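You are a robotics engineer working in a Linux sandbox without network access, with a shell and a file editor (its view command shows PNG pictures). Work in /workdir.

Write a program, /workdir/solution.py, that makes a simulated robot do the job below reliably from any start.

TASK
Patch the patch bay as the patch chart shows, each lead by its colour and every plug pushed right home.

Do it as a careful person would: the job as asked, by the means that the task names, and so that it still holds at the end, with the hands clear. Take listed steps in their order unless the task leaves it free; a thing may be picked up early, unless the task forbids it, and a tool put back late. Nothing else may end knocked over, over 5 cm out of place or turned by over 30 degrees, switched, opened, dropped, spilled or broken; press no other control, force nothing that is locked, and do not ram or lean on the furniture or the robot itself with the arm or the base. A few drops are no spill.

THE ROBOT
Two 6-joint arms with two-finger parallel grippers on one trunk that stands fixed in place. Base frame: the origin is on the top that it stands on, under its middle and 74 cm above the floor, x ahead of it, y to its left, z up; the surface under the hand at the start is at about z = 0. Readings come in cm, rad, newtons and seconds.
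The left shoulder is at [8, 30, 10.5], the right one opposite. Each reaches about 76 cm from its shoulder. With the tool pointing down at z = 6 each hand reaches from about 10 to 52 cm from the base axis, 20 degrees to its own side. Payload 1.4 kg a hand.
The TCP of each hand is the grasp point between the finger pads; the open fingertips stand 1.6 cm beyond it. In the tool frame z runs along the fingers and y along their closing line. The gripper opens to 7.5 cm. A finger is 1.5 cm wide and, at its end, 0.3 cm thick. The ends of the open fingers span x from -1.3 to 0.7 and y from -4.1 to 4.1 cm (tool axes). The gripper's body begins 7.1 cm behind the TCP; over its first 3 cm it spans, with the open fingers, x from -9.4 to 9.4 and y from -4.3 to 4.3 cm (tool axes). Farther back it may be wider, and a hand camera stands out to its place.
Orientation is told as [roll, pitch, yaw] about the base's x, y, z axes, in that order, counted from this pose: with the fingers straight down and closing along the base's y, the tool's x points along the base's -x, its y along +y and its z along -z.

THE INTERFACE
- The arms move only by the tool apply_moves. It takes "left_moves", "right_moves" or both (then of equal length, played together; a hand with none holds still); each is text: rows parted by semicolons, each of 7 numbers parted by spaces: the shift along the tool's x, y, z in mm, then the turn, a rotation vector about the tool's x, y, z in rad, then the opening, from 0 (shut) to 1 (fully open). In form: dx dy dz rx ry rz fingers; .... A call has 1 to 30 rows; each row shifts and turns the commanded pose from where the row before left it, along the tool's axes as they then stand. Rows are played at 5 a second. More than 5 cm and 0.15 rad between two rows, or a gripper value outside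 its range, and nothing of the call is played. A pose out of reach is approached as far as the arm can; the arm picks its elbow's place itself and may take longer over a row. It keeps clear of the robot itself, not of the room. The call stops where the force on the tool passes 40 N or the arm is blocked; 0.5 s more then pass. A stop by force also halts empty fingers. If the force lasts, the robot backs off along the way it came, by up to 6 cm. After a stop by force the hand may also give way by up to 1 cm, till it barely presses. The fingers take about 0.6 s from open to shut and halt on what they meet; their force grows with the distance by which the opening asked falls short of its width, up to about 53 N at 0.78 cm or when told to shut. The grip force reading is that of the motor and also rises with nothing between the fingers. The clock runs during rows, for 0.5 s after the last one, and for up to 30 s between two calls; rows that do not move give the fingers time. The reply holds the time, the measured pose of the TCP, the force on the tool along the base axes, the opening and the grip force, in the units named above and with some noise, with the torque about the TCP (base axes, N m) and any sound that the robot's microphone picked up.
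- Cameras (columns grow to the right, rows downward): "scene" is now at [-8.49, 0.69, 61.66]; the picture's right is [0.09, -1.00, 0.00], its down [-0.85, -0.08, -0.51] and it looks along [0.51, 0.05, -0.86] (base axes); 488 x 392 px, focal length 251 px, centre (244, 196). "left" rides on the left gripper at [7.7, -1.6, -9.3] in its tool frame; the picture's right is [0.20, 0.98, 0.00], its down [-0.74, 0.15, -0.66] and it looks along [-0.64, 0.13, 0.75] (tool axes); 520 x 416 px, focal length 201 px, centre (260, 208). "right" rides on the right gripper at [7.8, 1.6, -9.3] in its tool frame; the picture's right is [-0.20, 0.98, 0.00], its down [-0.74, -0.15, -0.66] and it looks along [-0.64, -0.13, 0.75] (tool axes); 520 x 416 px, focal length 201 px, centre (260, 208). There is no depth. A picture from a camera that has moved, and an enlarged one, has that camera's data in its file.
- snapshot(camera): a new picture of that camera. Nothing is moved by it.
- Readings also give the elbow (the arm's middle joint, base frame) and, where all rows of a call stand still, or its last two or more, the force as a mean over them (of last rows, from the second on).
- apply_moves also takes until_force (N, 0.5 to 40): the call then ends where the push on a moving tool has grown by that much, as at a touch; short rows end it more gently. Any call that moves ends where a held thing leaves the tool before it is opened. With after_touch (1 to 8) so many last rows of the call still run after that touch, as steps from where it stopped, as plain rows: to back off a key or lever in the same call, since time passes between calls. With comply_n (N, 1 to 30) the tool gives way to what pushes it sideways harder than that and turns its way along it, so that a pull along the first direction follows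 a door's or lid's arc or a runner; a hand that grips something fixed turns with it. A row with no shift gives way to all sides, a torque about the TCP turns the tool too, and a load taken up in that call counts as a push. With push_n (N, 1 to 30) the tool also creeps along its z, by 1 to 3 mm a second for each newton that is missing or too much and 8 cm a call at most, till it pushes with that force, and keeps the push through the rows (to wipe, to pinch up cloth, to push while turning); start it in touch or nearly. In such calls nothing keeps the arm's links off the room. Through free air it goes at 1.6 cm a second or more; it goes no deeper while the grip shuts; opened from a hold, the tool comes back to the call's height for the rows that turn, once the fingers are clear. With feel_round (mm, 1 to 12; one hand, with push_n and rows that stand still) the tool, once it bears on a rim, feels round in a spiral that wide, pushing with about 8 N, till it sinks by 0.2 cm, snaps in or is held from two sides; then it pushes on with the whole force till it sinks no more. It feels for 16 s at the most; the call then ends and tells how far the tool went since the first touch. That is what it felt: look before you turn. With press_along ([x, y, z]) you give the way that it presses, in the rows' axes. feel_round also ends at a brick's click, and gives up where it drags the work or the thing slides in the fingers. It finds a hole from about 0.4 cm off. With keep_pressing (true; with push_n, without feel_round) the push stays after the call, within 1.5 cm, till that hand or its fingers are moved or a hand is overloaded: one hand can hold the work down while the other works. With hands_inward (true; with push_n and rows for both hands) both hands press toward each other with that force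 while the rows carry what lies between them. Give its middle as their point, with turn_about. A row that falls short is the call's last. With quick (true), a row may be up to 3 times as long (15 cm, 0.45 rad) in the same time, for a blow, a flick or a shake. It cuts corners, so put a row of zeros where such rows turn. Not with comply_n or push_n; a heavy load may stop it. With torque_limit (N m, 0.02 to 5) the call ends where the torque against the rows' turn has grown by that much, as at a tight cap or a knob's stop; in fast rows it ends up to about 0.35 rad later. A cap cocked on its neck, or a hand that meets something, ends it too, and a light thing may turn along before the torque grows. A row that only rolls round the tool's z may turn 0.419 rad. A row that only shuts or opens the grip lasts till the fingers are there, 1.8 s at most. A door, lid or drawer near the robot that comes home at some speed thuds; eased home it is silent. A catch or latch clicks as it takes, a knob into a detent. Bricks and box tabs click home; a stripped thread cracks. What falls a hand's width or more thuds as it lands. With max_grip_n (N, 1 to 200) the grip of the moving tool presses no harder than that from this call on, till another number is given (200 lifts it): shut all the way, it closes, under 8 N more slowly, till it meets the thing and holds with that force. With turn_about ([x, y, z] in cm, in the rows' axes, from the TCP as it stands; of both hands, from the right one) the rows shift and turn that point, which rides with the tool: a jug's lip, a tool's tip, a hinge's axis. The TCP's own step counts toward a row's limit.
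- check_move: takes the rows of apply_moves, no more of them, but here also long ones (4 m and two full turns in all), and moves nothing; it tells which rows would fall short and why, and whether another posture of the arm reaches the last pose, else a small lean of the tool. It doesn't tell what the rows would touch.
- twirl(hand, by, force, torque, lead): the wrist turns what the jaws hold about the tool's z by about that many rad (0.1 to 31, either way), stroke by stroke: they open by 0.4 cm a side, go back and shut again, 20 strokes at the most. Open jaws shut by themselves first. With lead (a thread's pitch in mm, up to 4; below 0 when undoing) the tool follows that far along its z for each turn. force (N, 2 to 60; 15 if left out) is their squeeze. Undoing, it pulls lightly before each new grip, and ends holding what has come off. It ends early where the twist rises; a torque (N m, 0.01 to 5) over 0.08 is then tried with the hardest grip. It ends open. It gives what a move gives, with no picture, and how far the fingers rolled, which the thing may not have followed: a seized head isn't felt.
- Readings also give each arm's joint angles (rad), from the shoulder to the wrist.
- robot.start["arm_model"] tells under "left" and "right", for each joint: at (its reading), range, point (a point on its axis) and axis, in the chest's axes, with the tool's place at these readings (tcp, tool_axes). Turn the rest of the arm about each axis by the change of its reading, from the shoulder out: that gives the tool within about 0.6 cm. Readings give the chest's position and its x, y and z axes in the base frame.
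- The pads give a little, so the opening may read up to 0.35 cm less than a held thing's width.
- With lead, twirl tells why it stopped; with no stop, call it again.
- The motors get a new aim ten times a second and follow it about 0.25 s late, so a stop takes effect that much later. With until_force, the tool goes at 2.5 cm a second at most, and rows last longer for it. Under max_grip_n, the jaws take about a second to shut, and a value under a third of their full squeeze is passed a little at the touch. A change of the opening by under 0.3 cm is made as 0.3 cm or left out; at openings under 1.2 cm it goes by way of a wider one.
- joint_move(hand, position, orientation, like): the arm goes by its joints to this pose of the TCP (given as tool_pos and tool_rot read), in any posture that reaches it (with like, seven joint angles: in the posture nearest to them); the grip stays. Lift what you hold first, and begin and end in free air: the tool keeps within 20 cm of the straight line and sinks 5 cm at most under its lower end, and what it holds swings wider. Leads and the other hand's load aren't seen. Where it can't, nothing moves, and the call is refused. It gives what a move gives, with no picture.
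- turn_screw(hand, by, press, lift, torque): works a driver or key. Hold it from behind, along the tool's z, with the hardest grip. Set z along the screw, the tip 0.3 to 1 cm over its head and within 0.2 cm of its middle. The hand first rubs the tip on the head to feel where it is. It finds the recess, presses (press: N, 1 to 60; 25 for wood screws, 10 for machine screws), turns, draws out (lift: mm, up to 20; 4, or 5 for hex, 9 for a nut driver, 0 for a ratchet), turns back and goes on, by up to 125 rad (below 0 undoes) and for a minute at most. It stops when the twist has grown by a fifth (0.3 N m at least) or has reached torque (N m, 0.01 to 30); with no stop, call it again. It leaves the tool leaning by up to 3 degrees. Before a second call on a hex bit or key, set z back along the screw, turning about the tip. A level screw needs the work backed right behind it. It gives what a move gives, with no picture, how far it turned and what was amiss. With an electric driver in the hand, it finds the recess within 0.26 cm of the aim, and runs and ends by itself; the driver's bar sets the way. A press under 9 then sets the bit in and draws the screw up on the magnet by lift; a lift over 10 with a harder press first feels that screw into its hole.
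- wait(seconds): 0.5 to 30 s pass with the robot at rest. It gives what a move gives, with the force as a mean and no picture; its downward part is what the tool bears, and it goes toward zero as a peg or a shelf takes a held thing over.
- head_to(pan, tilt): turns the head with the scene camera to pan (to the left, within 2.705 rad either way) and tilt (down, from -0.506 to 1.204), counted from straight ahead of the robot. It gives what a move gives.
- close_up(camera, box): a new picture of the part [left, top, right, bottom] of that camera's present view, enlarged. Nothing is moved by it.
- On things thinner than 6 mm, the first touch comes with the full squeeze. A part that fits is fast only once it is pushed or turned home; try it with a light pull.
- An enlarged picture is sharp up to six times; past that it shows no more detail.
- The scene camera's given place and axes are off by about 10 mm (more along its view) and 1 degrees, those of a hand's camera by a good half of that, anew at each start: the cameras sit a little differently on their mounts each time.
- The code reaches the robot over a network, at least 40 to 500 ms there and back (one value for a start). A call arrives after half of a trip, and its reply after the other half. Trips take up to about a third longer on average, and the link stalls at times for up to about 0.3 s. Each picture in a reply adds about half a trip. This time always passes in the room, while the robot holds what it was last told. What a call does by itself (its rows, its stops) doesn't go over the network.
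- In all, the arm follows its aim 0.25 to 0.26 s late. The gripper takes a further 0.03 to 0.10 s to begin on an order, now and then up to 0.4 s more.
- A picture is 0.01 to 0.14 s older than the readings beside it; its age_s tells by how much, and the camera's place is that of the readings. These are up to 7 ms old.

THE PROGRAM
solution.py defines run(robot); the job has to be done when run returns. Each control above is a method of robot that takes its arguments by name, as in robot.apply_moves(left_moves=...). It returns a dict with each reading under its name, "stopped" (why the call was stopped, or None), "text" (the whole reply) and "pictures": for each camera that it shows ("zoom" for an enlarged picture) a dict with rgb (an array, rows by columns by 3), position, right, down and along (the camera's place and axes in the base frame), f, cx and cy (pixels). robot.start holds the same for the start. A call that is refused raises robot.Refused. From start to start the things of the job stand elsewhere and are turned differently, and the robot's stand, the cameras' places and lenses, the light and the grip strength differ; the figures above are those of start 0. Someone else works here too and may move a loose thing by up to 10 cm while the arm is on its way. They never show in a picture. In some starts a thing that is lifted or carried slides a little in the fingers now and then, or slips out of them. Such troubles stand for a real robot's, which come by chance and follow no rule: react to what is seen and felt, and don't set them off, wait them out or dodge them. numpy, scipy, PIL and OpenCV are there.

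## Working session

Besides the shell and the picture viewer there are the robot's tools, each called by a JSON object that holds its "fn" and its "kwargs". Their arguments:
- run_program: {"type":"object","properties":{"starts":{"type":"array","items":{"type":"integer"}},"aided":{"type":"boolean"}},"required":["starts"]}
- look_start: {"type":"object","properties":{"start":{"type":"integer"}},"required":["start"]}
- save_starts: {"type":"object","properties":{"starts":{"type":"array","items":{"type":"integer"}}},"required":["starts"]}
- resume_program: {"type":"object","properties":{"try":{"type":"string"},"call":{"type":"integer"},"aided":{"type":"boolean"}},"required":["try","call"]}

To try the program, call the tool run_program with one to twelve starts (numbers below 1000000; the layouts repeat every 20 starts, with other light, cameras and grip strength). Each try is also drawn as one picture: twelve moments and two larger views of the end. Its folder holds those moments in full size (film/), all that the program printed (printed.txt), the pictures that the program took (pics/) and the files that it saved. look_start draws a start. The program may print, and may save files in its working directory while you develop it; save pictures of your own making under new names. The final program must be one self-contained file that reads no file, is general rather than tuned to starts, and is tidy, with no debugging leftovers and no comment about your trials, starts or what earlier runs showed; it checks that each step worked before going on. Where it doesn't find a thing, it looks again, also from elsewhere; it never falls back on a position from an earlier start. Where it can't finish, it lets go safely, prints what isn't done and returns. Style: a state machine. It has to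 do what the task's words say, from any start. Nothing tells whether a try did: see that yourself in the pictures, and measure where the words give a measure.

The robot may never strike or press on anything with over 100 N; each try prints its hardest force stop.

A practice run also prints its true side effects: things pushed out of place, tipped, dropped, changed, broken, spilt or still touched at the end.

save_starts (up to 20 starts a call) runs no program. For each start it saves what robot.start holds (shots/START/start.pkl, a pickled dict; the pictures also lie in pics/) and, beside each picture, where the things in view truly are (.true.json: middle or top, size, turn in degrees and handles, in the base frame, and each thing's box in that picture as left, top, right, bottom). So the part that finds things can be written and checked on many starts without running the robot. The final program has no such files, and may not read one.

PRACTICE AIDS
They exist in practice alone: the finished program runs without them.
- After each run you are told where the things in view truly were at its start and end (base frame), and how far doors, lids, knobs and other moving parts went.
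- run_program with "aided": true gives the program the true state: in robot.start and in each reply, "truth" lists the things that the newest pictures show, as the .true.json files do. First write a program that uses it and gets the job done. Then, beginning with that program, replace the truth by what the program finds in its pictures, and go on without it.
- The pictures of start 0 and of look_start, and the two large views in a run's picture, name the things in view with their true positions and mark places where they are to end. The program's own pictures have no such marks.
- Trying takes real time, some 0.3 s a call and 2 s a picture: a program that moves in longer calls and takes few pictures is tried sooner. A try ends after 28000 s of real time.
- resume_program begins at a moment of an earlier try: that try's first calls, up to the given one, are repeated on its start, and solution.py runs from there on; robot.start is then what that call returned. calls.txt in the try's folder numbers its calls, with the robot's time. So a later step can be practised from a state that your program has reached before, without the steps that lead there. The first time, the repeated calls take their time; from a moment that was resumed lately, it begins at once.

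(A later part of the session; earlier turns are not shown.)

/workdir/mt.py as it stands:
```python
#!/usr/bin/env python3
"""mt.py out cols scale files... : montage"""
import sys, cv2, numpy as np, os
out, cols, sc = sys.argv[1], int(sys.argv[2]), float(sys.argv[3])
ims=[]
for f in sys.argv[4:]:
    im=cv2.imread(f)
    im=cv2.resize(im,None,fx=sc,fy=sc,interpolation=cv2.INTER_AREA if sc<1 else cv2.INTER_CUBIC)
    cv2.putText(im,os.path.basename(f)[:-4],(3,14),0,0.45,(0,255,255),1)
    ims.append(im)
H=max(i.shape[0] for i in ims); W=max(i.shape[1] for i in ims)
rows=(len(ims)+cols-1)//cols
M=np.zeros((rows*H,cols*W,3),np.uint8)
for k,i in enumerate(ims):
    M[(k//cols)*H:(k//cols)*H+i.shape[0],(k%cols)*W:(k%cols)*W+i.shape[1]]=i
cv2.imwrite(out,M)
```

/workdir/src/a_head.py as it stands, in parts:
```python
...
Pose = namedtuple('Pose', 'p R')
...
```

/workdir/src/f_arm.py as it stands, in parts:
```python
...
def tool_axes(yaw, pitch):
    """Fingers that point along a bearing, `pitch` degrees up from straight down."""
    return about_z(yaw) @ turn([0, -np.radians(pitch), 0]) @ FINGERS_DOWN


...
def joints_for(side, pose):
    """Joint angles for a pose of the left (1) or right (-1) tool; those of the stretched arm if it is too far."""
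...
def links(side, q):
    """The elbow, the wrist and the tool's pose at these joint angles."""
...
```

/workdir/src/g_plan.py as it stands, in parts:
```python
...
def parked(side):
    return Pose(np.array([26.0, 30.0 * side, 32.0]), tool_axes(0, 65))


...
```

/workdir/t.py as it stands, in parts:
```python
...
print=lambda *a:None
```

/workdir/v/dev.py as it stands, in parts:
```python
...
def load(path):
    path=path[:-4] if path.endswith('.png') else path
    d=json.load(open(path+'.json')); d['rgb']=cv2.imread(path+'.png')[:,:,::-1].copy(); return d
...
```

View /workdir/v/a.png

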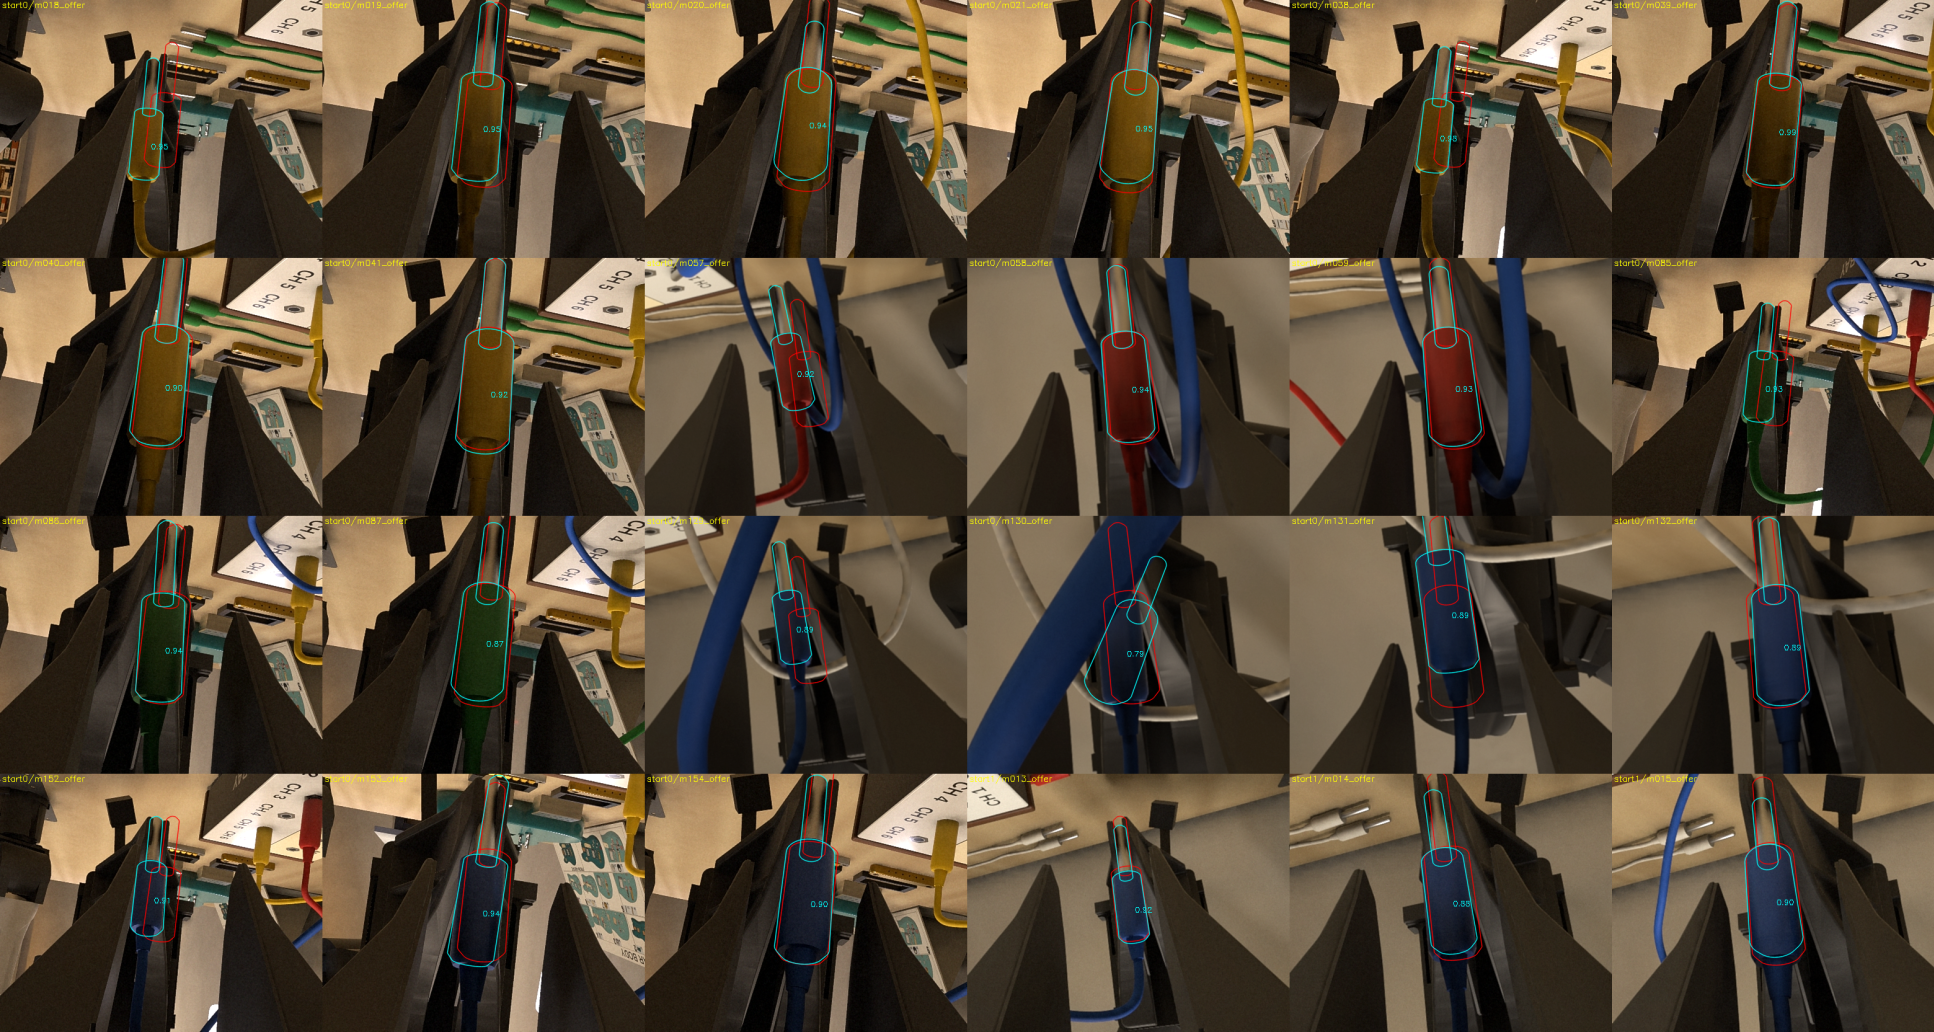

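```bash
cd /workdir; rm -f v/a.png; R=runs/031_start0; Q=runs/031_start13; python3 mt.py v/a.png 4 0.95 $R/m053*.jpg $R/m062*.jpg $R/m074*.jpg $R/m075*.jpg $R/m082*.jpg $R/m090*.jpg $R/m099*.jpg $R/m101*.jpg $Q/m004*.jpg $Q/m014*.jpg $Q/m022*.jpg $Q/m023*.jpg; grep -E "^loose" $R/log.txt | cut -c1-400
```

```text
loose ((r (37.00 25.30 0.70) -173 0.92) (r (37.70 21.00 0.70) -173 0.91) (b (26.50 22.70 0.70) 158 0.88) (b (24.30 18.90 0.70) 158 0.86) (y (18.20 -16.10 0.70) 172 0.88) (y (17.60 -20.50 0.70) 172 0.84) (g (30.10 -31.50 0.70) 172 0.91) (g (30.70 -27.10 0.70) 172 0.89) (w (35.20 40.50 0.70) 158 0.77) (w (33.40 36.40 0.70) 165 0.77))
loose ((r (37.70 21.00 0.70) -173 0.84) (r (38.00 25.70 0.70) -165 0.41) (b (24.10 18.50 0.70) 150 0.90) (b (25.80 31.80 0.70) 150 0.88) (y (18.20 -16.10 0.70) 172 0.88) (y (17.60 -20.60 0.70) 172 0.86) (g (30.10 -31.50 0.70) 172 0.91) (g (30.70 -27.10 0.70) 172 0.86) (w (35.10 40.50 0.70) 165 0.81) (w (33.40 36.40 0.70) 165 0.78))
loose ((r (37.70 21.00 0.70) -173 0.78) (r (36.80 25.30 0.70) -173 0.60) (b (25.10 33.20 0.70) 150 0.85) (b (28.60 26.60 0.70) 120 0.82) (y (18.20 -16.10 0.70) 172 0.89) (y (17.60 -20.60 0.70) 172 0.87) (g (30.70 -27.10 0.70) 172 0.91) (g (30.10 -31.50 0.70) 172 0.91) (w (35.10 40.50 0.70) 165 0.76) (w (33.60 36.40 0.70) 158 0.76))
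loose ((r (37.70 21.00 0.70) -173 0.79) (r (36.80 25.30 0.70) -173 0.61) (b (25.10 33.20 0.70) 142 0.84) (b (28.60 26.60 0.70) 120 0.81) (y (23.80 -7.00 0.70) -158 0.93) (g (30.10 -31.50 0.70) 172 0.90) (g (30.70 -27.10 0.70) 172 0.90) (w (33.40 36.40 0.70) 165 0.79) (w (35.20 40.50 0.70) 158 0.77))
loose ((r (37.70 21.00 0.70) -173 0.78) (r (36.80 25.30 0.70) -173 0.60) (b (25.10 33.20 0.70) 150 0.84) (b (28.60 26.60 0.70) 120 0.83) (g (30.70 -27.10 0.70) 172 0.91) (g (30.10 -31.50 0.70) 172 0.91) (w (33.60 36.30 0.70) 165 0.79) (w (35.10 40.60 0.70) 158 0.76))
loose ((b (38.50 3.70 6.50) 0 0.94) (b (23.50 5.60 0.70) 172 0.92) (g (30.10 -31.50 0.70) 172 0.91) (g (30.70 -27.10 0.70) 172 0.91) (w (33.40 36.40 0.70) 165 0.79) (w (35.20 40.50 0.70) 158 0.76))
loose ((b (23.80 5.30 0.70) 165 0.97) (b (38.10 4.40 6.50) 7 0.91) (g (30.10 -31.50 0.70) 172 0.91) (g (30.70 -27.10 0.70) 172 0.91) (w (33.60 36.30 0.70) 165 0.78) (w (35.20 40.50 0.70) 158 0.76))
loose ((b (23.80 5.30 0.70) 165 0.97) (b (38.10 4.40 6.50) 7 0.91) (w (33.60 36.30 0.70) 165 0.79) (w (35.20 40.50 0.70) 158 0.76))
loose ((b (23.80 5.30 0.70) 165 0.97) (b (38.40 4.50 6.50) 7 0.89) (w (22.30 -1.60 0.70) 112 0.81) (w (54.00 3.10 0.70) -165 0.63))
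loose ((b (23.80 5.30 0.70) 165 0.97) (b (38.10 4.40 6.50) 7 0.90) (w (22.90 -2.70 0.70) 112 0.80) (w (54.00 3.10 0.70) -165 0.60))
loose ((b (23.80 5.20 0.70) 165 0.95) (b (38.10 4.40 6.50) 7 0.91) (w (25.40 10.00 0.70) 112 0.92) (w (21.00 -3.50 0.70) 75 0.76))
loose ((b (29.80 2.50 6.50) -83 0.98) (w (22.50 7.60 0.70) -8 0.65) (w (27.30 6.90 0.70) -67 0.63))
loose ((w (27.30 6.90 0.70) -67 0.69) (w (22.50 7.60 0.70) -8 0.67))
```

View /workdir/v/a.png

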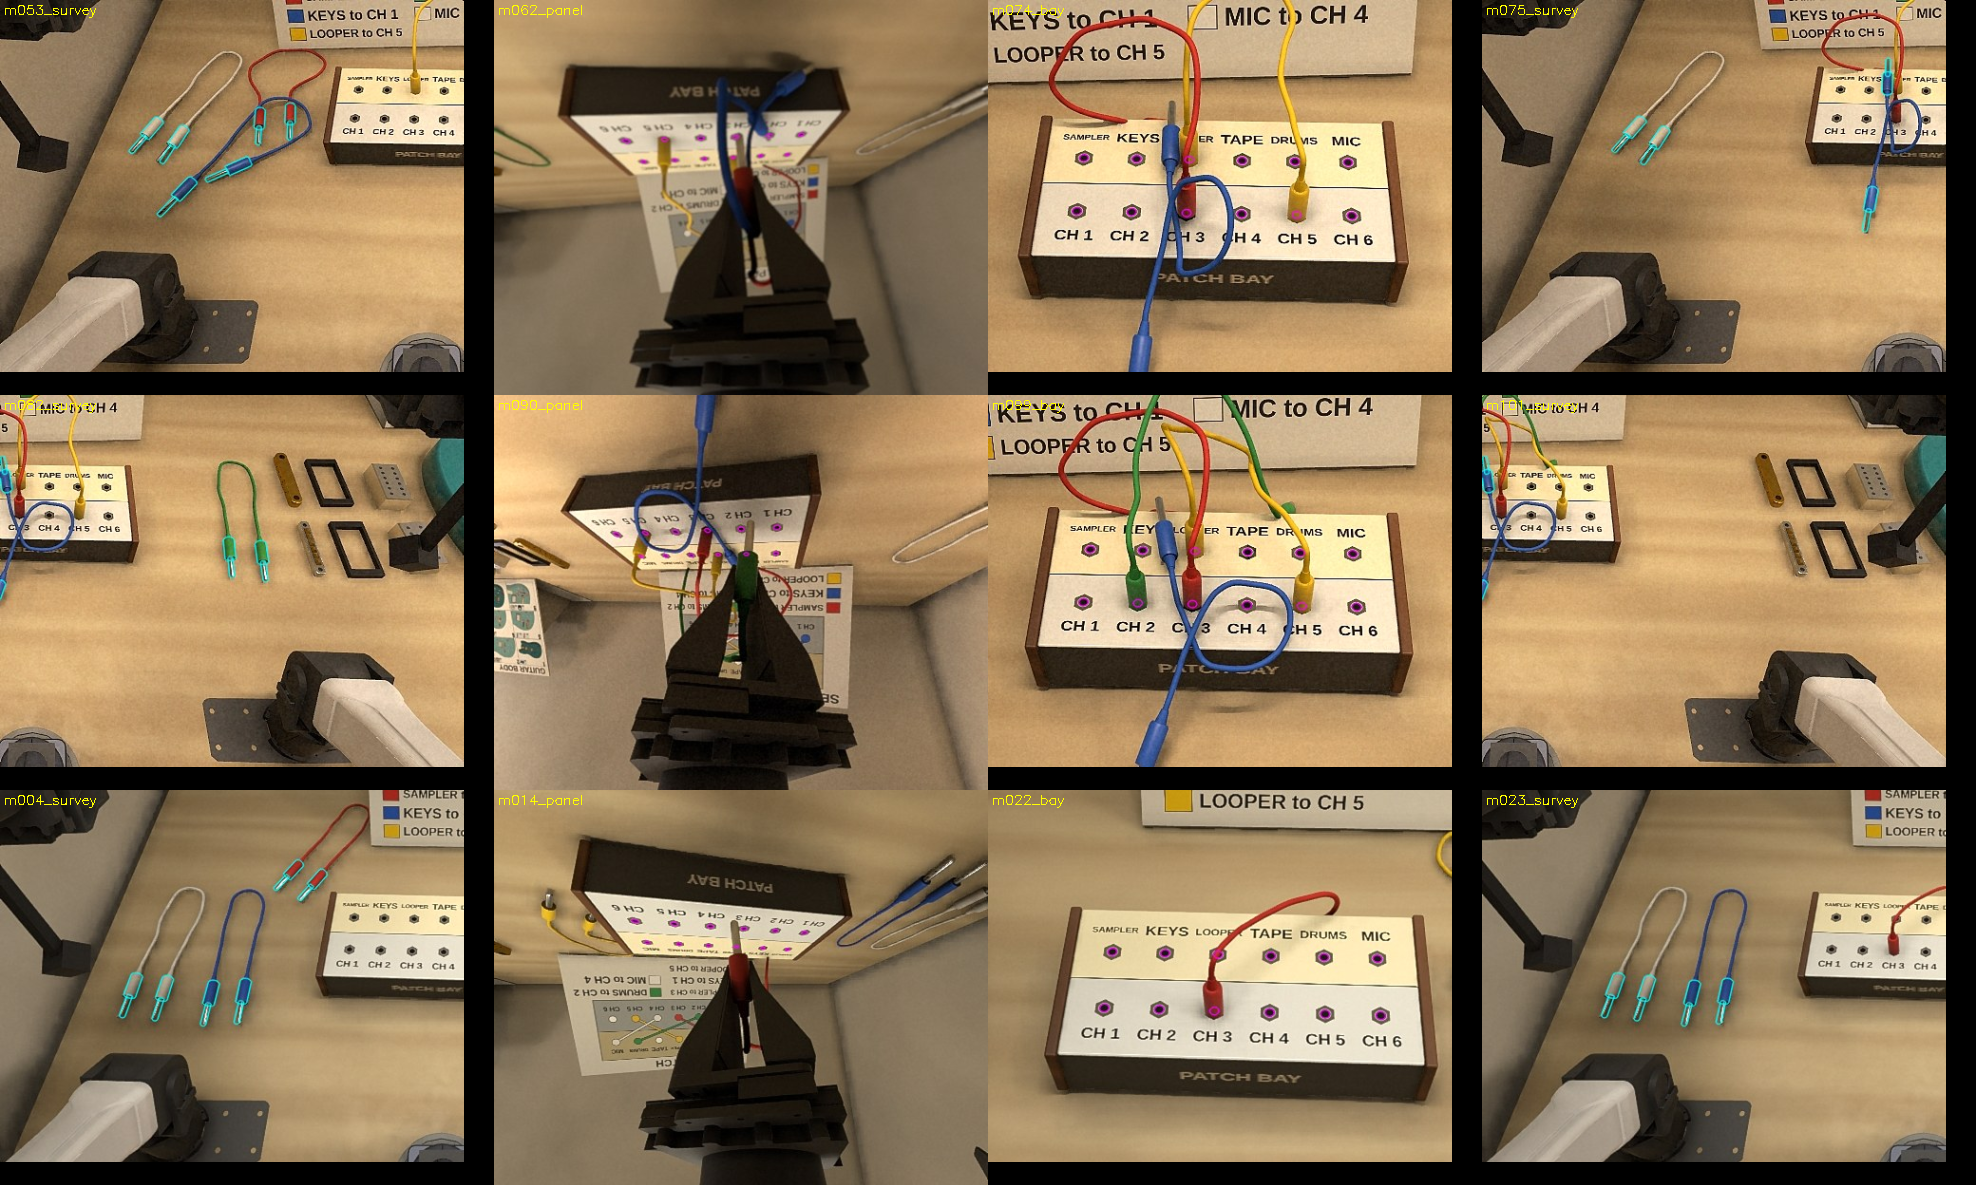

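```bash
cd /workdir; L=runs/031_start1/log.txt; for n in 94 132 139 144; do grep -n -A9 "pic $n " $L | cut -c1-260; echo; done; grep -n -A9 "pic 140 " runs/031_start13/log.txt | cut -c1-250;  grep -n -A5 "pic 158 " runs/031_start13/log.txt | cut -c1-250; grep -n -A5 "pic 79 " runs/031_start0/log.txt | cut -c1-250
```

```text
445:  pic 94 lying
446-grasp True -3.10 right [ 18.86 -18.65   1.57] [ 0.01  0.   -1.  ] 2.20 bias [-0.15  1.49  0.  ]
447-  mv 403.8 r [ 18.7  -17.03   1.72] lag [-0.21 -0.32 -0.87] F [0 1 9] gap 2.15
448-  mv 405.2 r [ 18.75 -17.1    1.74] lag [-0.26 -0.25 -0.89] F [2 2 8] gap 0.50
449-  mv 406.6 r [ 18.74 -17.07   4.45] lag [0.16 0.1  0.43] F [ 1  0 -3] gap 0.50
450-===== HAND_OVER yellow (1 4) 406.60
451-meeting [24. -6. 12.] -85
452-  mv 411.0 r [23.85 -6.03 11.75] lag [ 0.07 -0.07 -0.27] F [-1  0  1] gap 0.50
453-  mv 413.3 l [24.88 18.46 29.27] lag [ -1.52 -17.12 -13.49] F [-1  0  0] gap 3.52 the left forearm leant on something, up to 10 N stops so far: 1 stopped in row 8 (left hand): the arm was blocked; the commanded pose is now the measured one
454-SETBACK HAND_OVER the left arm didn't get there: stopped in row 8 (left hand): the arm was blocked; the commanded pose is now the measured one

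650:  pic 132 lying
651-grasp True -2.90 right [19.21 -7.25  1.59] [ 0. -0. -1.] 2.20 bias [-0.47  1.61  0.  ]
652-  mv 613.5 r [18.65 -5.53  1.79] lag [-0.07 -0.35 -1.05] F [ 4  2 10] gap 2.23 stops so far: 2
653-  mv 614.8 r [18.64 -5.54  1.78] lag [-0.06 -0.34 -1.04] F [ 1  1 10] gap 0.50 stops so far: 2
654-  mv 616.2 r [18.56 -5.55  4.53] lag [0.19 0.18 0.52] F [ 0 -2 -3] gap 0.50 stops so far: 2
655-===== HAND_OVER white (1 3) 616.20
656-meeting [24. -6. 12.] -85
657-  mv 622.1 r [23.78 -5.96 11.87] lag [ 0.12 -0.15  0.25] F [3 1 1] gap 0.50 stops so far: 2
658-  mv 624.2 l [25.16 19.53 29.66] lag [ -1.91 -18.13 -13.74] F [1 2 2] gap 3.50 the left forearm leant on something, up to 13 N stops so far: 3 stopped in row 7 (left hand): the arm was blocked; the commanded pose is now the measured one
659-SETBACK HAND_OVER the left arm didn't get there: stopped in row 7 (left hand): the arm was blocked; the commanded pose is now the measured one

697:  pic 139 survey
698-loose ((y (25.80 -13.20 0.70) -105 0.85) (y (42.30 -45.20 0.70) 172 0.46) (g (32.80 -20.30 0.70) -158 0.71) (w (23.30 -3.60 0.70) 60 0.78))
699-catches {}
700-===== APPROACH white (1 3) 665.50
701-grasp True -2.70 left [25.34 -0.03  1.6 ] [ 0.  0. -1.] 2.20 bias [0. 0. 0.]
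702-  mv 676.0 l [24.34 24.4  29.73] lag [ -0.74 -27.53 -21.31] F [1 1 0] gap 3.50 the left forearm leant on something, up to 18 N stops so far: 4 stopped in row 6 (left hand): the arm was blocked (forearm on something outside); the commanded pose is now the m
703-SETBACK APPROACH the left arm didn't get there: stopped in row 6 (left hand): the arm was blocked (forearm on something outside); the commanded pose is now the measured one
704-===== RECOVER white (1 3) 676.00
705-  mv 677.0 l [24.34 24.4  29.73] lag [0. 0. 0.] F [1 2 0] gap 3.50 stops so far: 4
706-  mv 678.4 l [24.34 24.41 29.73] lag [ 0.   -0.01  0.  ] F [-1  0  0] gap 2.50 stops so far: 4

728:  pic 144 lying
729-grasp True -2.70 right [ 24.42 -17.13   1.56] [ 0.17 -0.04 -0.98] 2.20 bias [-0.12  1.6   0.  ]
730-  mv 701.8 r [ 24.06 -15.45   1.96] lag [ 0.12 -0.37 -1.2 ] F [-3  2 11] gap 2.20 hardest press of base, trunk or arm so far: 40 N stops so far: 5
731-  mv 703.2 r [ 23.72 -15.35   1.82] lag [ 0.46 -0.47 -1.06] F [-2  1 11] gap 0.50 hardest press of base, trunk or arm so far: 40 N stops so far: 5
732-  mv 704.6 r [ 23.72 -15.15   4.56] lag [-0.03  0.05  0.45] F [ 2  1 -3] gap 0.50 hardest press of base, trunk or arm so far: 40 N stops so far: 5
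733-===== HAND_OVER yellow (1 4) 704.60
734-meeting [24. -6. 12.] -85
735-  mv 708.2 r [23.77 -6.05 11.58] lag [ 0.09 -0.05 -0.1 ] F [-1  0  1] gap 0.50 hardest press of base, trunk or arm so far: 40 N stops so far: 5
736-  mv 710.6 l [24.9  17.54 29.27] lag [ -1.57 -16.21 -13.68] F [-1 -2  3] gap 3.50 the left forearm leant on something, up to 28 N hardest press of base, trunk or arm so far: 40 N stops so far: 6 stopped in row 9 (left hand): the arm was blocked (forearm on
737-SETBACK HAND_OVER the left arm didn't get there: stopped in row 9 (left hand): the arm was blocked (forearm on something outside); the commanded pose is now the measured one

674:  pic 140 lying
675-grasp True -2.60 left [20.25 35.8   1.58] [-0.12 -0.16 -0.98] 2.20 bias [0.09 0.76 0.  ]
676-  mv 501.3 l [20.63 36.75  1.89] lag [-0.51 -0.46 -0.98] F [2 2 9] gap 2.14 stops so far: 1, the hardest at 40 N
677-  mv 502.4 l [20.71 36.88  1.79] lag [-0.59 -0.59 -0.88] F [1 2 8] gap 0.51 stops so far: 1, the hardest at 40 N
678-  mv 503.6 l [21.07 37.14  4.62] lag [-0.14  0.01  0.26] F [ 0 -1 -3] gap 0.51 stops so far: 1, the hardest at 40 N
679-===== HAND_OVER white (1 3) 503.60
680-meeting [20.  0. 12.] 85
681-  mv 506.2 l [20.7  23.22 11.7 ] lag [ -1.   -23.23  -0.32] F [ 1 -1  2] gap 0.51 left hand out of reach, approached as far as the arm can: row 10 (row 10: the arm would meet the robot's body; short by 1.4 cm and 0.07 rad) stops so far: 1, the ha
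682-SETBACK HAND_OVER the left arm didn't get there: out of reach
683-===== RECOVER white (1 3) 506.20
795:  pic 158 lying
796-grasp True -2.80 left [13.35  1.34  1.28] [ 0.07 -0.15 -0.99] 2.20 bias [0.14 1.64 0.  ]
797-  mv 631.9 l [13.41  3.2   1.95] lag [ 0.06  0.08 -1.53] F [0 0 1] gap 2.18 stops so far: 2, the hardest at 40 N stopped in row 8 (left hand): the force on the tool passed its limit at 40 N (the readings are from after the stop); the commanded po
798-SETBACK PICK the left arm didn't get there: stopped in row 8 (left hand): the force on the tool passed its limit at 40 N (the readings are from after the stop); the commanded pose is now the measured one
799-===== RECOVER white (1 3) 631.90
800-  mv 632.6 l [13.41  3.2   1.95] lag [0. 0. 0.] F [0 1 0] gap 2.21 stops so far: 2, the hardest at 40 N
386:  pic 79 lying
387-grasp True -2.60 left [17.43  5.59  1.31] [ 0.43 -0.25 -0.87] 2.20 bias [ 0.22 -0.03  0.  ]
388-  mv 320.4 l [17.07  5.94  2.04] lag [ 0.46 -0.07 -1.6 ] F [-9  8 19] gap 2.21
389-  mv 321.4 l [17.52  5.14  2.33] lag [ 0.01  0.73 -1.89] F [ 0 -1  0] gap 0.00 stops so far: 1, the hardest at 40 N stopped in row 2 (left hand): the force on the tool passed its limit at 40 N (the readings are from after the stop); the commanded
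390-SETBACK PICK the left arm didn't get there: stopped in row 2 (left hand): the force on the tool passed its limit at 40 N (the readings are from after the stop); the commanded pose is now the measured one
391-===== RECOVER blue (1 0) 321.40
```

```bash
cd /workdir; rm -f v/a.png; R=runs/031_start1; Q=runs/031_start13; python3 mt.py v/a.png 4 0.9 $R/m091*.jpg $R/m092*.jpg $R/m093*.jpg $R/m095*.jpg $R/m129*.jpg $R/m133*.jpg $R/m138*.jpg $R/m140*.jpg $Q/m137*.jpg $Q/m141*.jpg $Q/m157*.jpg $Q/m158*.jpg
```

```text
(no output)
```

View /workdir/v/a.png

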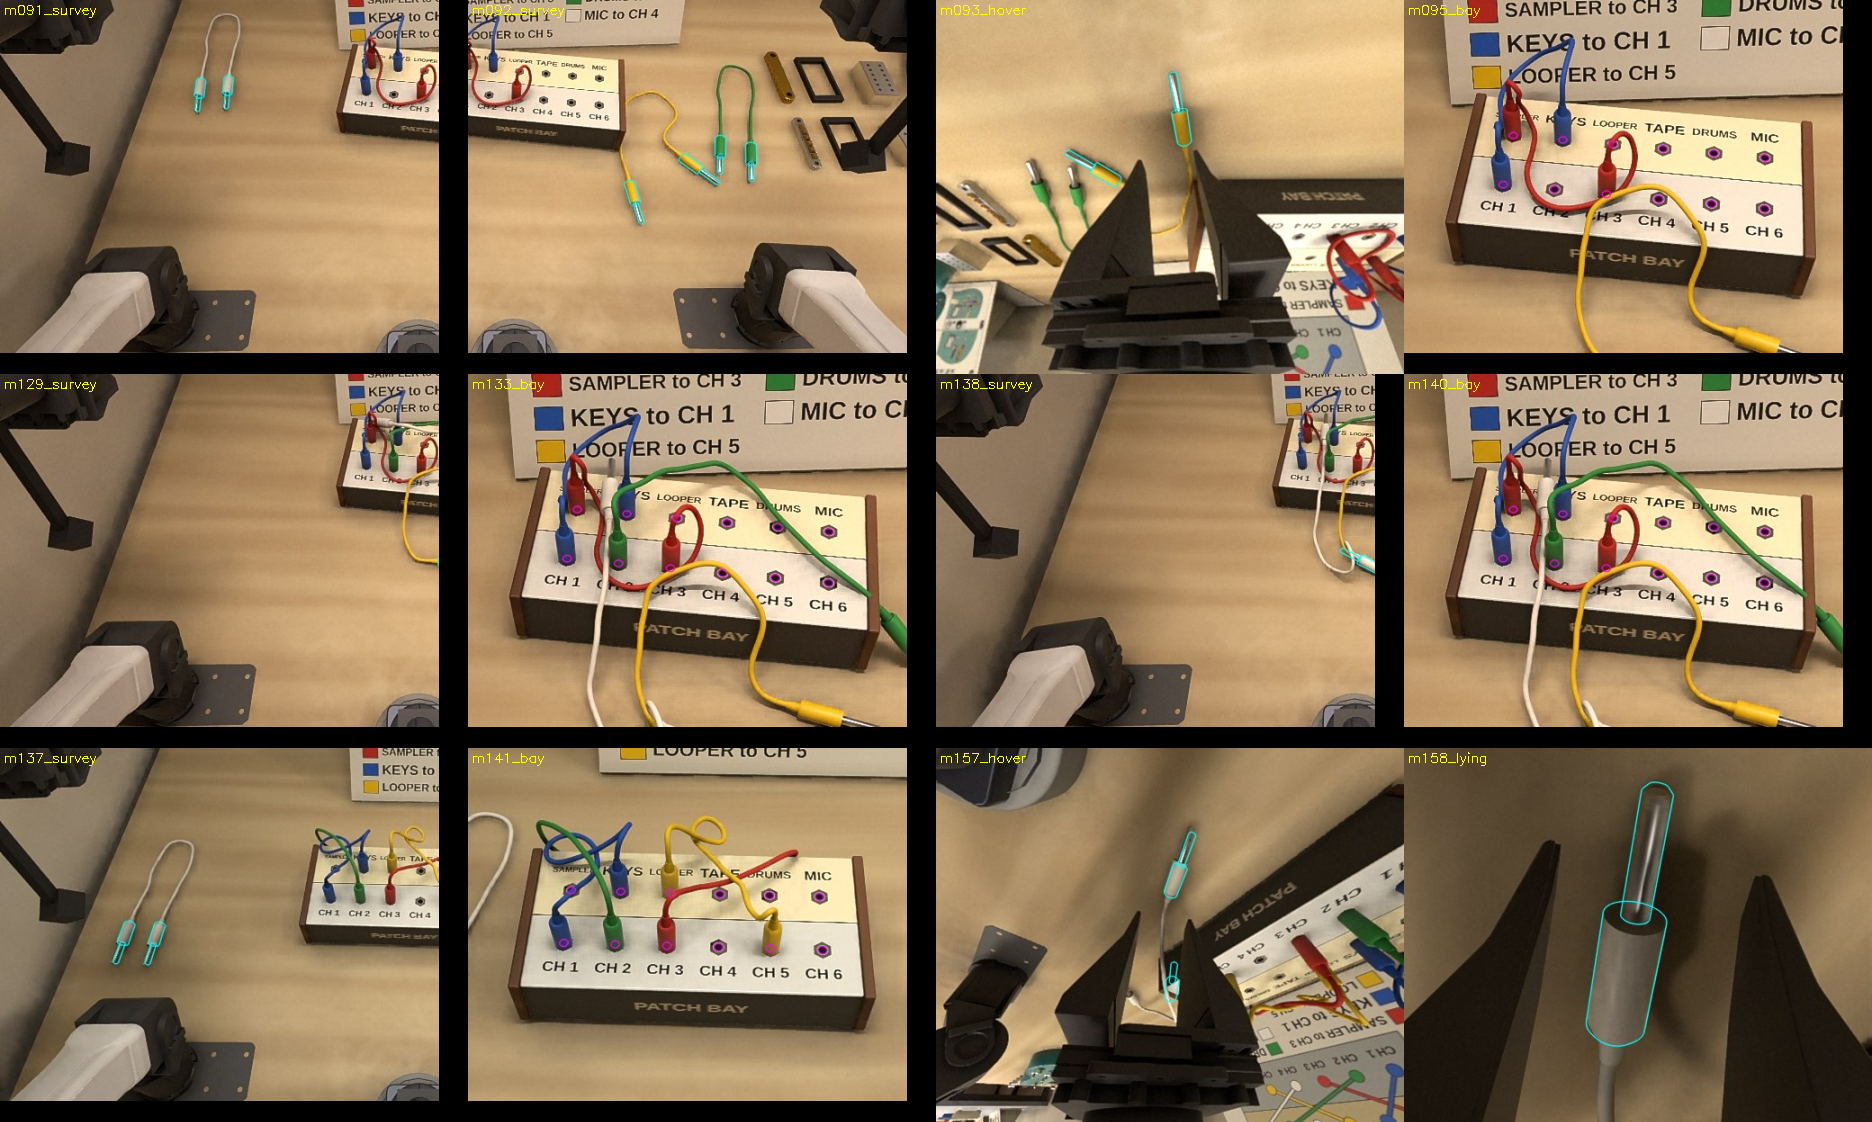

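```bash
cd /workdir; grep -E "^edges" runs/031_start*/log.txt; cat > v/t14.py <<'E'
exec(open('/workdir/v/dev.py').read())
for p in [parked(1),Pose(np.array([24.88,18.46,29.27]),tool_axes(-25,55)),Pose(np.array([24.3,24.4,29.7]),tool_axes(0,50))]:
    q=joints_for(1,p); e,w,_=links(1,q); print(q,e,w)
for s in range(20):
    t=json.load(open(glob.glob('shots/%d/pics/*scene*.true.json'%s)[0]))
    t=t if isinstance(t,list) else t.get('things',t)
    if s==0: print([ (x['name']) for x in t]); print([x for x in t if 'chart' in x['name']])
    for x in t:
        if 'chart' in x['name'] or x['name']=='patch bay': print(s,x['name'],{k:v for k,v in x.items() if k not in('name','box')})
E
python3 v/t14.py | cut -c1-220; sed -n 1,96p src/e_chart.py
```

```text
runs/031_start0/log.txt:edges ((47.75 -0.00) (-90.00 0.00))
runs/031_start1/log.txt:edges ((41.50 -0.00) (-90.00 0.00))
runs/031_start10/log.txt:edges ((47.75 -0.00) (-61.43 0.02))
runs/031_start13/log.txt:edges ((47.18 -0.02) (-60.64 -0.04))
[-0.   -0.84  1.86  0.99  1.57 -0.  ] [-11.62  30.    28.17] [12.79 30.   43.01]
[ 0.66 -0.68  1.82  1.05  1.75  0.13] [-5.53 38.95 31.03] [14.82 23.15 42.41]
[ 0.59 -0.63  1.69  1.3   2.01  0.41] [-5.29 37.54 31.81] [14.39 24.4  43.76]
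['red lead', 'red plug', 'red plug', 'blue lead', 'blue plug', 'blue plug', 'yellow lead', 'yellow plug', 'yellow plug', 'green lead', 'green plug', 'green plug', 'white lead', 'white plug', 'white plug', 'tailpiece']
[]
# ---------------------------------------------------------------- the chart, the wall, the fingers

def joined_dots(like):
    """The two thick spots of one colour that a line of that colour joins, the upper one first."""
    depth = cv2.GaussianBlur(cv2.distanceTransform((like > 0.5).astype(np.uint8), cv2.DIST_L2, 5), (0, 0), 1.2)
    spots = np.argwhere((depth == cv2.dilate(depth, np.ones((15, 15)))) & (depth > 2.5))[:, ::-1]
    best, pair = 0, None
    for a in spots:
        for b in spots:
            size = min(depth[a[1], a[0]], depth[b[1], b[0]])
            if b[1] - a[1] > 5 * size and sample(like, np.linspace(a, b, 40)).mean() > 0.6 and size > best:
                best, pair = size, np.array([a, b], float)
    return pair, best


def row_of_dots(grey, known, radius):
    """All six dots of a row, from its coloured ones: the others are light discs at the same pitch."""
    known = known[np.argsort(known[:, 0])]
    gaps = np.diff(known[:, 0])
    slots = np.r_[0, np.cumsum(np.round(gaps / gaps.min()))].astype(int)
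    step, first = np.polyfit(slots, known, 1)
    ring = radius * heading(np.arange(0, 360, 30))[:, :2]

    def lightness(slot):
        spot = first + slot * step
        return sample(grey, spot + 0.4 * ring).mean() - np.median(sample(grey, spot + 1.9 * ring))

    rows = [range(start, start + 6) for start in range(slots[-1] - 5, 1)]
    worths = [min(lightness(slot) for slot in row if slot not in slots) for row in rows]
    if not rows or max(worths) < 0.08:
        return None
    return first + np.array(rows[np.argmax(worths)])[:, None] * step


def read_chart(view):
    """For each colour its back and its front jack's column, and the dots' pixels; None if unclear."""
    found = {colour: joined_dots(view.likeness(colour)) for colour in HUES}
    if any(pair is None for pair, _ in found.values()):
        return None
    radius = np.median([size for _, size in found.values()]) + 1
    rows = [row_of_dots(view.grey, np.array([pair[r] for pair, _ in found.values()]), radius) for r in (0, 1)]
    if any(row is None for row in rows):
        return None
    chart = {colour: tuple(int(np.linalg.norm(rows[r] - pair[r], axis=1).argmin()) for r in (0, 1))
             for colour, (pair, _) in found.items()}

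    def white_line(columns):
        line = np.linspace(rows[0][columns[0]], rows[1][columns[1]], 50)[8:-8]
        aside = unit(line[-1] - line[0])[::-1] * [1, -1]
        middle = np.max([sample(view.grey, line + k * aside) for k in (-1, 0, 1)], axis=0)
        flanks = np.max([sample(view.grey, line + k * radius * aside) for k in (-1, 1)], axis=0)
        return np.median(middle - flanks)

    free = [set(range(6)) - {columns[r] for columns in chart.values()} for r in (0, 1)]
    chart['white'] = max(((back, front) for back in free[0] for front in free[1]), key=white_line)
    return (chart, np.array(rows)) if white_line(chart['white']) > 0.08 else None


def chart_middle(view):
    """The pixel around which the chart's colours gather, beyond the bay."""
    v, u = np.indices(view.grey.shape)
    rays = view.rays(np.dstack([u, v]))
    beyond = (rays[..., 2] > -0.05) | (view.eye[0] - view.eye[2] * rays[..., 0] / np.minimum(rays[..., 2], -0.05) > 60)
    near = [cv2.GaussianBlur(view.likeness(colour) * beyond, (0, 0), 16) for colour in HUES]
    together = np.prod(near, axis=0)
    return np.array(np.unravel_index(together.argmax(), together.shape)[::-1], float)


def table_edge(view, sign):
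    """How far the table reaches on one side, as y = a + b * x; far away if no edge is in view."""
    x = np.arange(16.0, 52.0)
    best, edge = 0.1, (90.0 * sign, 0.0)
    for slope in np.arange(-0.2, 0.21, 0.02):
        starts = sign * np.arange(34, 70, 0.25) - 34 * slope
        line = np.dstack(np.broadcast_arrays(x, starts[:, None] + slope * x, 0))
        inner, outer = (sample(view.grey, view.project(line + [0, sign * d, 0])) for d in (-0.7, 0.7))
        drop = np.percentile(inner - outer, 35, axis=1)
        if drop.max() > best:
            best, edge = drop.max(), (starts[drop.argmax()], slope)
    return edge


def finger_tips(view, other, down):
    """The pixels of both fingertips' ends, from left to right; `other` shows the fingers elsewhere."""
    darker = cv2.GaussianBlur(other.grey - view.grey, (0, 0), 1.0)
    level = max(np.percentile(darker, 96), 0.4)
    count, labels, stats, _ = cv2.connectedComponentsWithStats((darker > 0.45 * level).astype(np.uint8))
    tips = []
    for label in 1 + np.argsort(-stats[1:, cv2.CC_STAT_AREA])[:2]:
        pixels = np.argwhere(labels == label)[:, ::-1]
        depth = pixels @ down
        end = pixels[depth < depth.min() + 0.01 * view.f]
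        tips.append(end.mean(axis=0) - (np.mean(end @ down) - depth.min()) * down)
    return sorted(tips, key=lambda tip: tip[0])
```

```bash
cd /workdir; rm -f v/a.png; R=runs/031_start10; Q=runs/031_start0; python3 mt.py v/a.png 5 0.72 $R/m03[7-9]*.jpg $R/m04[0-4]*.jpg $R/m05[012]*.jpg $Q/m06[4-8]*.jpg $Q/m07[0-3]*.jpg; grep -A22 "pic 38 " $R/log.txt | cut -c1-170
```

```text
  pic 38 jack
jack True 5.70 0.11 tip [1.04 0.07 2.38] root [ 0.51 -0.    5.34] skew [ 0.88 -1.9   0.  ]
  mv 144.7 l [30.64 -4.57 12.75] lag [-0.13  0.18 -1.1 ] F [-2  0  1] gap 1.27
follow 0.91 [-0.06  0.02  0.09] 
  pic 39 jack
jack True 5.50 0.07 tip [ 0.26 -0.34  1.5 ] root [ 0.23 -0.29  4.5 ] skew [ 0.76 -1.97  0.  ]
  mv 146.4 l [30.47 -4.45 12.2 ] lag [-0.16  0.11 -1.01] F [ 0 -1  1] gap 1.27
follow 0.81 [ 0.03  0.01 -0.04] 
  pic 40 jack
jack True 5.40 0.04 tip [ 0.07 -0.14  0.92] root [ 0.06 -0.12  3.92] skew [ 0.67 -1.97  0.01]
  mv 148.9 l [30.48 -4.46 10.41] lag [-0.1   0.17 -0.93] F [ 1 -1  4] gap 1.27
follow 0.84 [ 0.05  0.01 -0.05] 
  pic 41 jack
jack True 5.00 0.04 tip [ 0.09 -0.13 -0.85] root [ 0.08 -0.12  2.15] skew [ 0.67 -2.02  0.01]
===== PRESS green (0 4) 148.90
  mv 152.6 l [30.32 -4.47 10.12] lag [-2.54  3.23 -5.63] F [-2 -2 17] gap 1.27
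follow 0.74 [-0.02  0.01  0.03] 
  pic 42 jack
jack True 4.90 0.27 tip [ 0.18 -0.17 -0.84] root [ 0.09 -0.17  2.16] skew [ 0.33 -2.33  0.01]
press 14  0.84
  mv 156.1 l [30.32 -4.4  10.01] lag [-3.4   4.13 -6.81] F [-2 -2 21] gap 1.27
follow 0.84 [0.01 0.02 0.  ] 
  pic 43 jack
```

View /workdir/v/a.png

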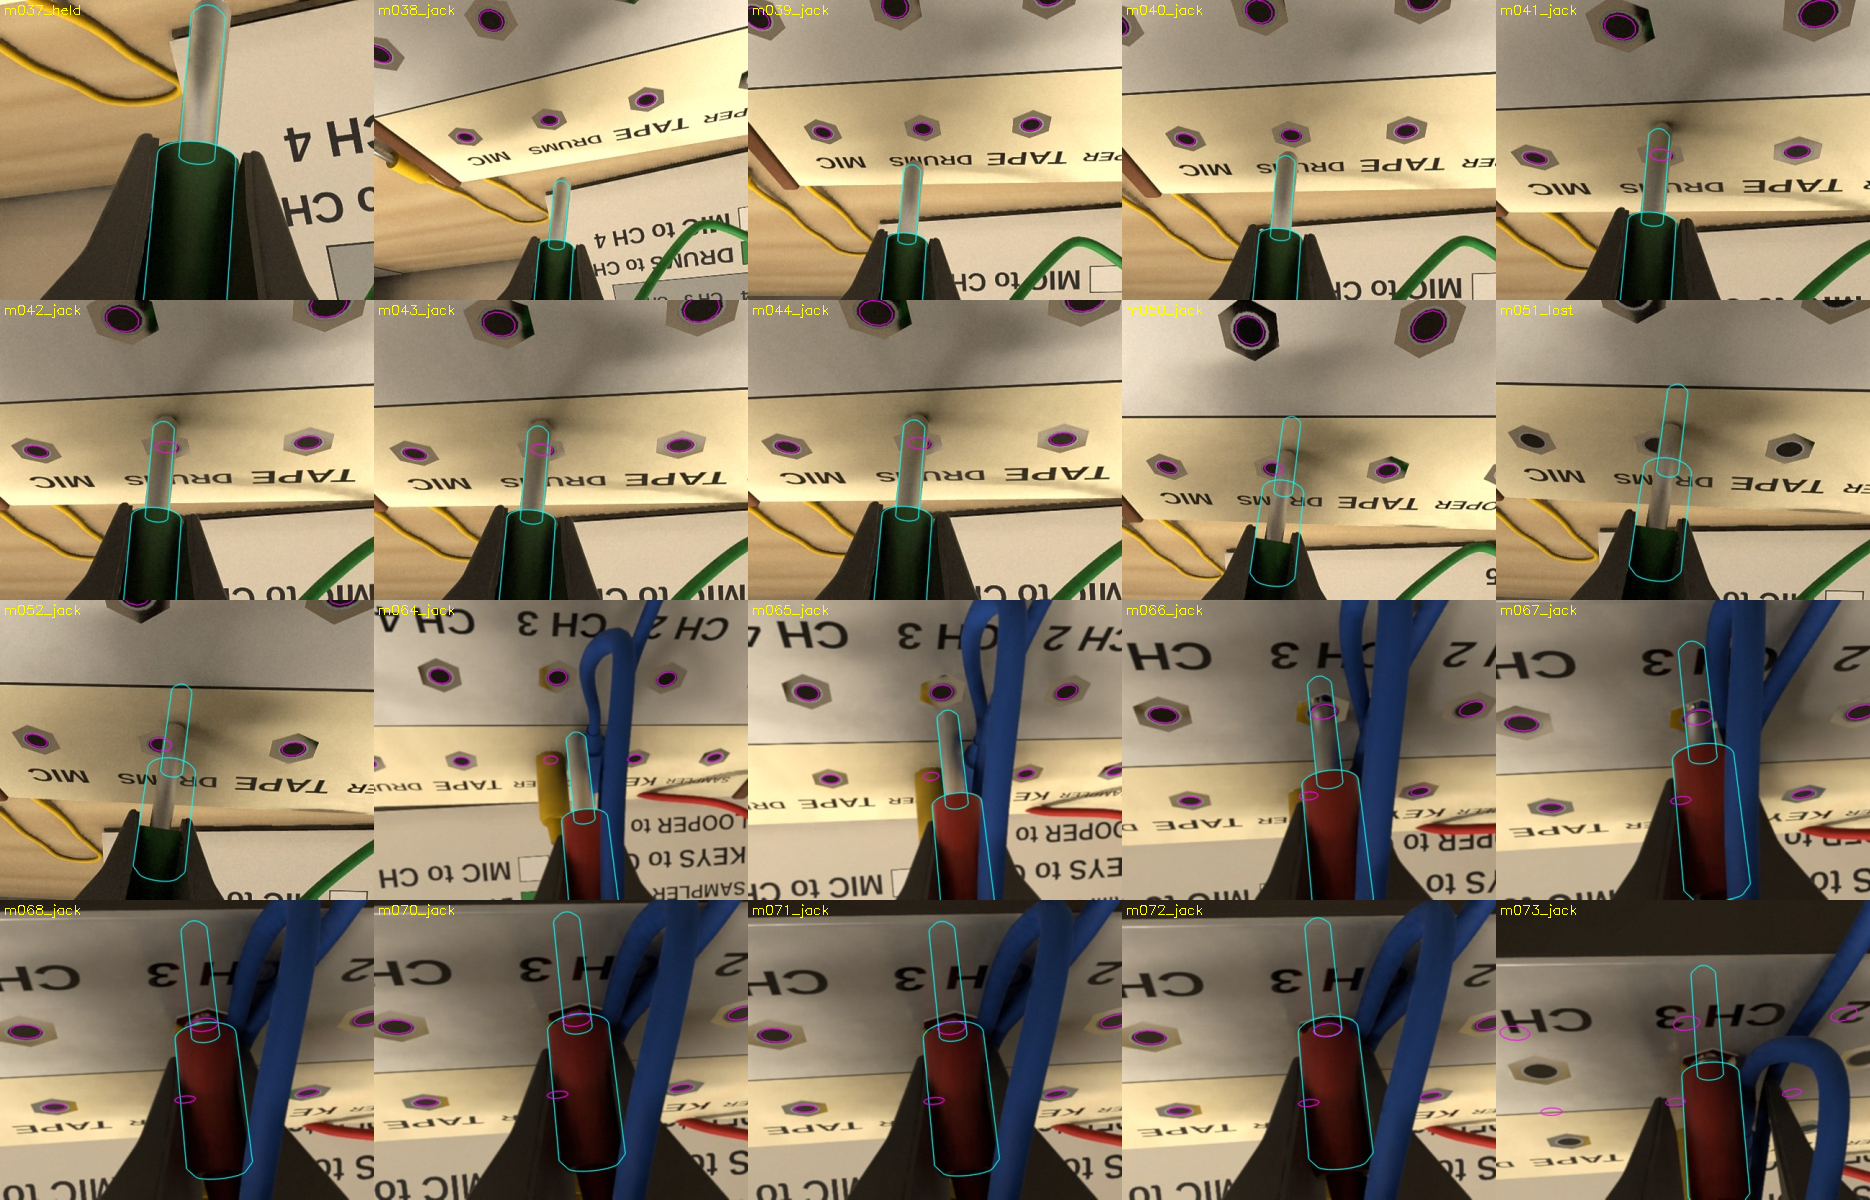

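```bash
cd /workdir; grep -B16 -A0 "pic 38 " runs/031_start10/log.txt | grep -v "mv \|pic " | cut -c1-170; echo; for d in runs/031_start*; do awk '/^offer/{o=$0} /^held/{h=$0} /===== ENTER/{print o " | " h}' $d/log.txt | cut -c1-170; done; python3 - <<'E'
import json,glob
t=json.load(open(glob.glob('/workdir/shots/0/pics/*scene*.true.json')[0])); print(type(t), t.keys() if isinstance(t,dict) else [x['name'] for x in t])
E
tail -12 runs/031_start10/printed.txt | cut -c1-300
```

```text
follow 0.69 [-0.25  0.05  0.17] MOVED
held [-1.56  0.14  1.55] [36.08 -1.6 ] tip [1.15 0.01 5.26] 0.73
===== AIM green (0 4) 135.30
follow 0.68 [-0.7   0.08 -0.35] MOVED
held [-2.45  0.42  1.39] [38.6  -8.82] tip [ 0.39 -0.29  4.94] 0.38
search 3 17.70 13.60 [-0.63  0.04 -0.18] [-0.94  1.79  1.38]
follow 0.88 [0.46 0.01 0.85] MOVED
held [-2.03  0.25  2.29] [31.64 -2.36] tip [0.38 0.06 6.2 ] 0.39
===== ENTER green (0 4) 141.50
follow 1.00 [-0.09  0.02  0.12] 

offer [ 0.14 -0.1   0.65] [0.43 0.   0.9 ] | held [0.16 0.03 0.88] [26.6   0.65] tip [2.22 0.08 5.  ] 0.90
offer [ 0.37 -0.04  0.77] [ 0.46 -0.02  0.89] | held [0.31 0.04 0.92] [27.65  0.21] tip [2.44 0.05 4.99] 0.75
offer [-0.09 -0.17  0.61] [ 0.41 -0.01  0.91] | held [-0.12 -0.04  0.52] [30.67  0.6 ] tip [2.23 0.01 4.48] 0.60
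offer [ 0.46 -0.24  0.41] [0.31 0.02 0.95] | held [0.44 0.03 0.35] [25.7  -0.38] tip [ 2.43 -0.    4.5 ] 0.79
offer [0.35 0.18 0.43] [0.42 0.01 0.91] | held [ 0.17 -0.05  0.64] [28.72  1.02] tip [2.38 0.03 4.67] 0.83
offer [ 0.39 -0.17  0.45] [0.22 0.04 0.97] | held [0.37 0.01 0.33] [21.    1.21] tip [2.02 0.11 4.63] 0.52
offer [-0.09 -0.18  0.69] [0.46 0.01 0.89] | held [-0.   -0.04  0.68] [27.44  0.66] tip [2.12 0.01 4.76] 0.81
offer [ 0.27 -0.08  0.94] [0.41 0.   0.91] | held [ 0.35 -0.02  0.83] [32.27  0.85] tip [2.8  0.04 4.72] 0.81
offer [-0.01 -0.24  0.91] [0.5  0.03 0.87] | held [ 0.09 -0.03  0.68] [30.88  0.62] tip [2.45 0.02 4.62] 0.80
offer [0.15 0.2  0.64] [ 0.39 -0.    0.92] | held [ 0.08 -0.03  0.61] [34.27  0.95] tip [2.67 0.05 4.41] 0.80
offer [0.13 0.05 0.75] [0.48 0.   0.88] | held [0.46 0.02 0.5 ] [26.84 -0.75] tip [ 2.53 -0.04  4.6 ] 0.57
offer [ 0.12 -0.06  0.53] [0.4  0.01 0.92] | held [0.13 0.03 0.52] [25.69 -0.33] tip [ 2.13 -0.    4.67] 0.63
offer [-1.07  0.39  0.96] [0.5  0.04 0.86] | held [-2.03  0.25  2.29] [31.64 -2.36] tip [0.38 0.06 6.2 ] 0.39
offer [ 0.1  -0.29  0.68] [ 0.43 -0.01  0.9 ] | held [ 0.03 -0.02  0.27] [31.51  0.02] tip [ 2.43 -0.02  4.19] 0.74
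offer [-0.06 -0.01  0.79] [ 0.38 -0.    0.92] | held [-0.24 -0.04  1.  ] [27.8 -0.3] tip [ 1.91 -0.07  5.07] 0.73
offer [0.38 0.24 0.41] [0.47 0.   0.88] | held [ 0.45 -0.02  0.67] [26.7   0.72] tip [2.52 0.04 4.78] 0.74
offer [ 0.31 -0.06  0.77] [ 0.45 -0.01  0.89] | held [0.57 0.04 0.89] [26.7  -0.52] tip [ 2.64 -0.    5.  ] 0.71
offer [0.51 0.05 0.74] [ 0.46 -0.    0.89] | held [-0.09  0.04  0.67] [27.55 -0.5 ] tip [ 2.04 -0.    4.75] 0.81
offer [0.52 0.1  0.62] [0.31 0.03 0.95] | held [0.62 0.03 0.61] [34.23 -0.8 ] tip [ 3.21 -0.04  4.42] 0.78
<class 'dict'> dict_keys(['time_s', 'things'])
```

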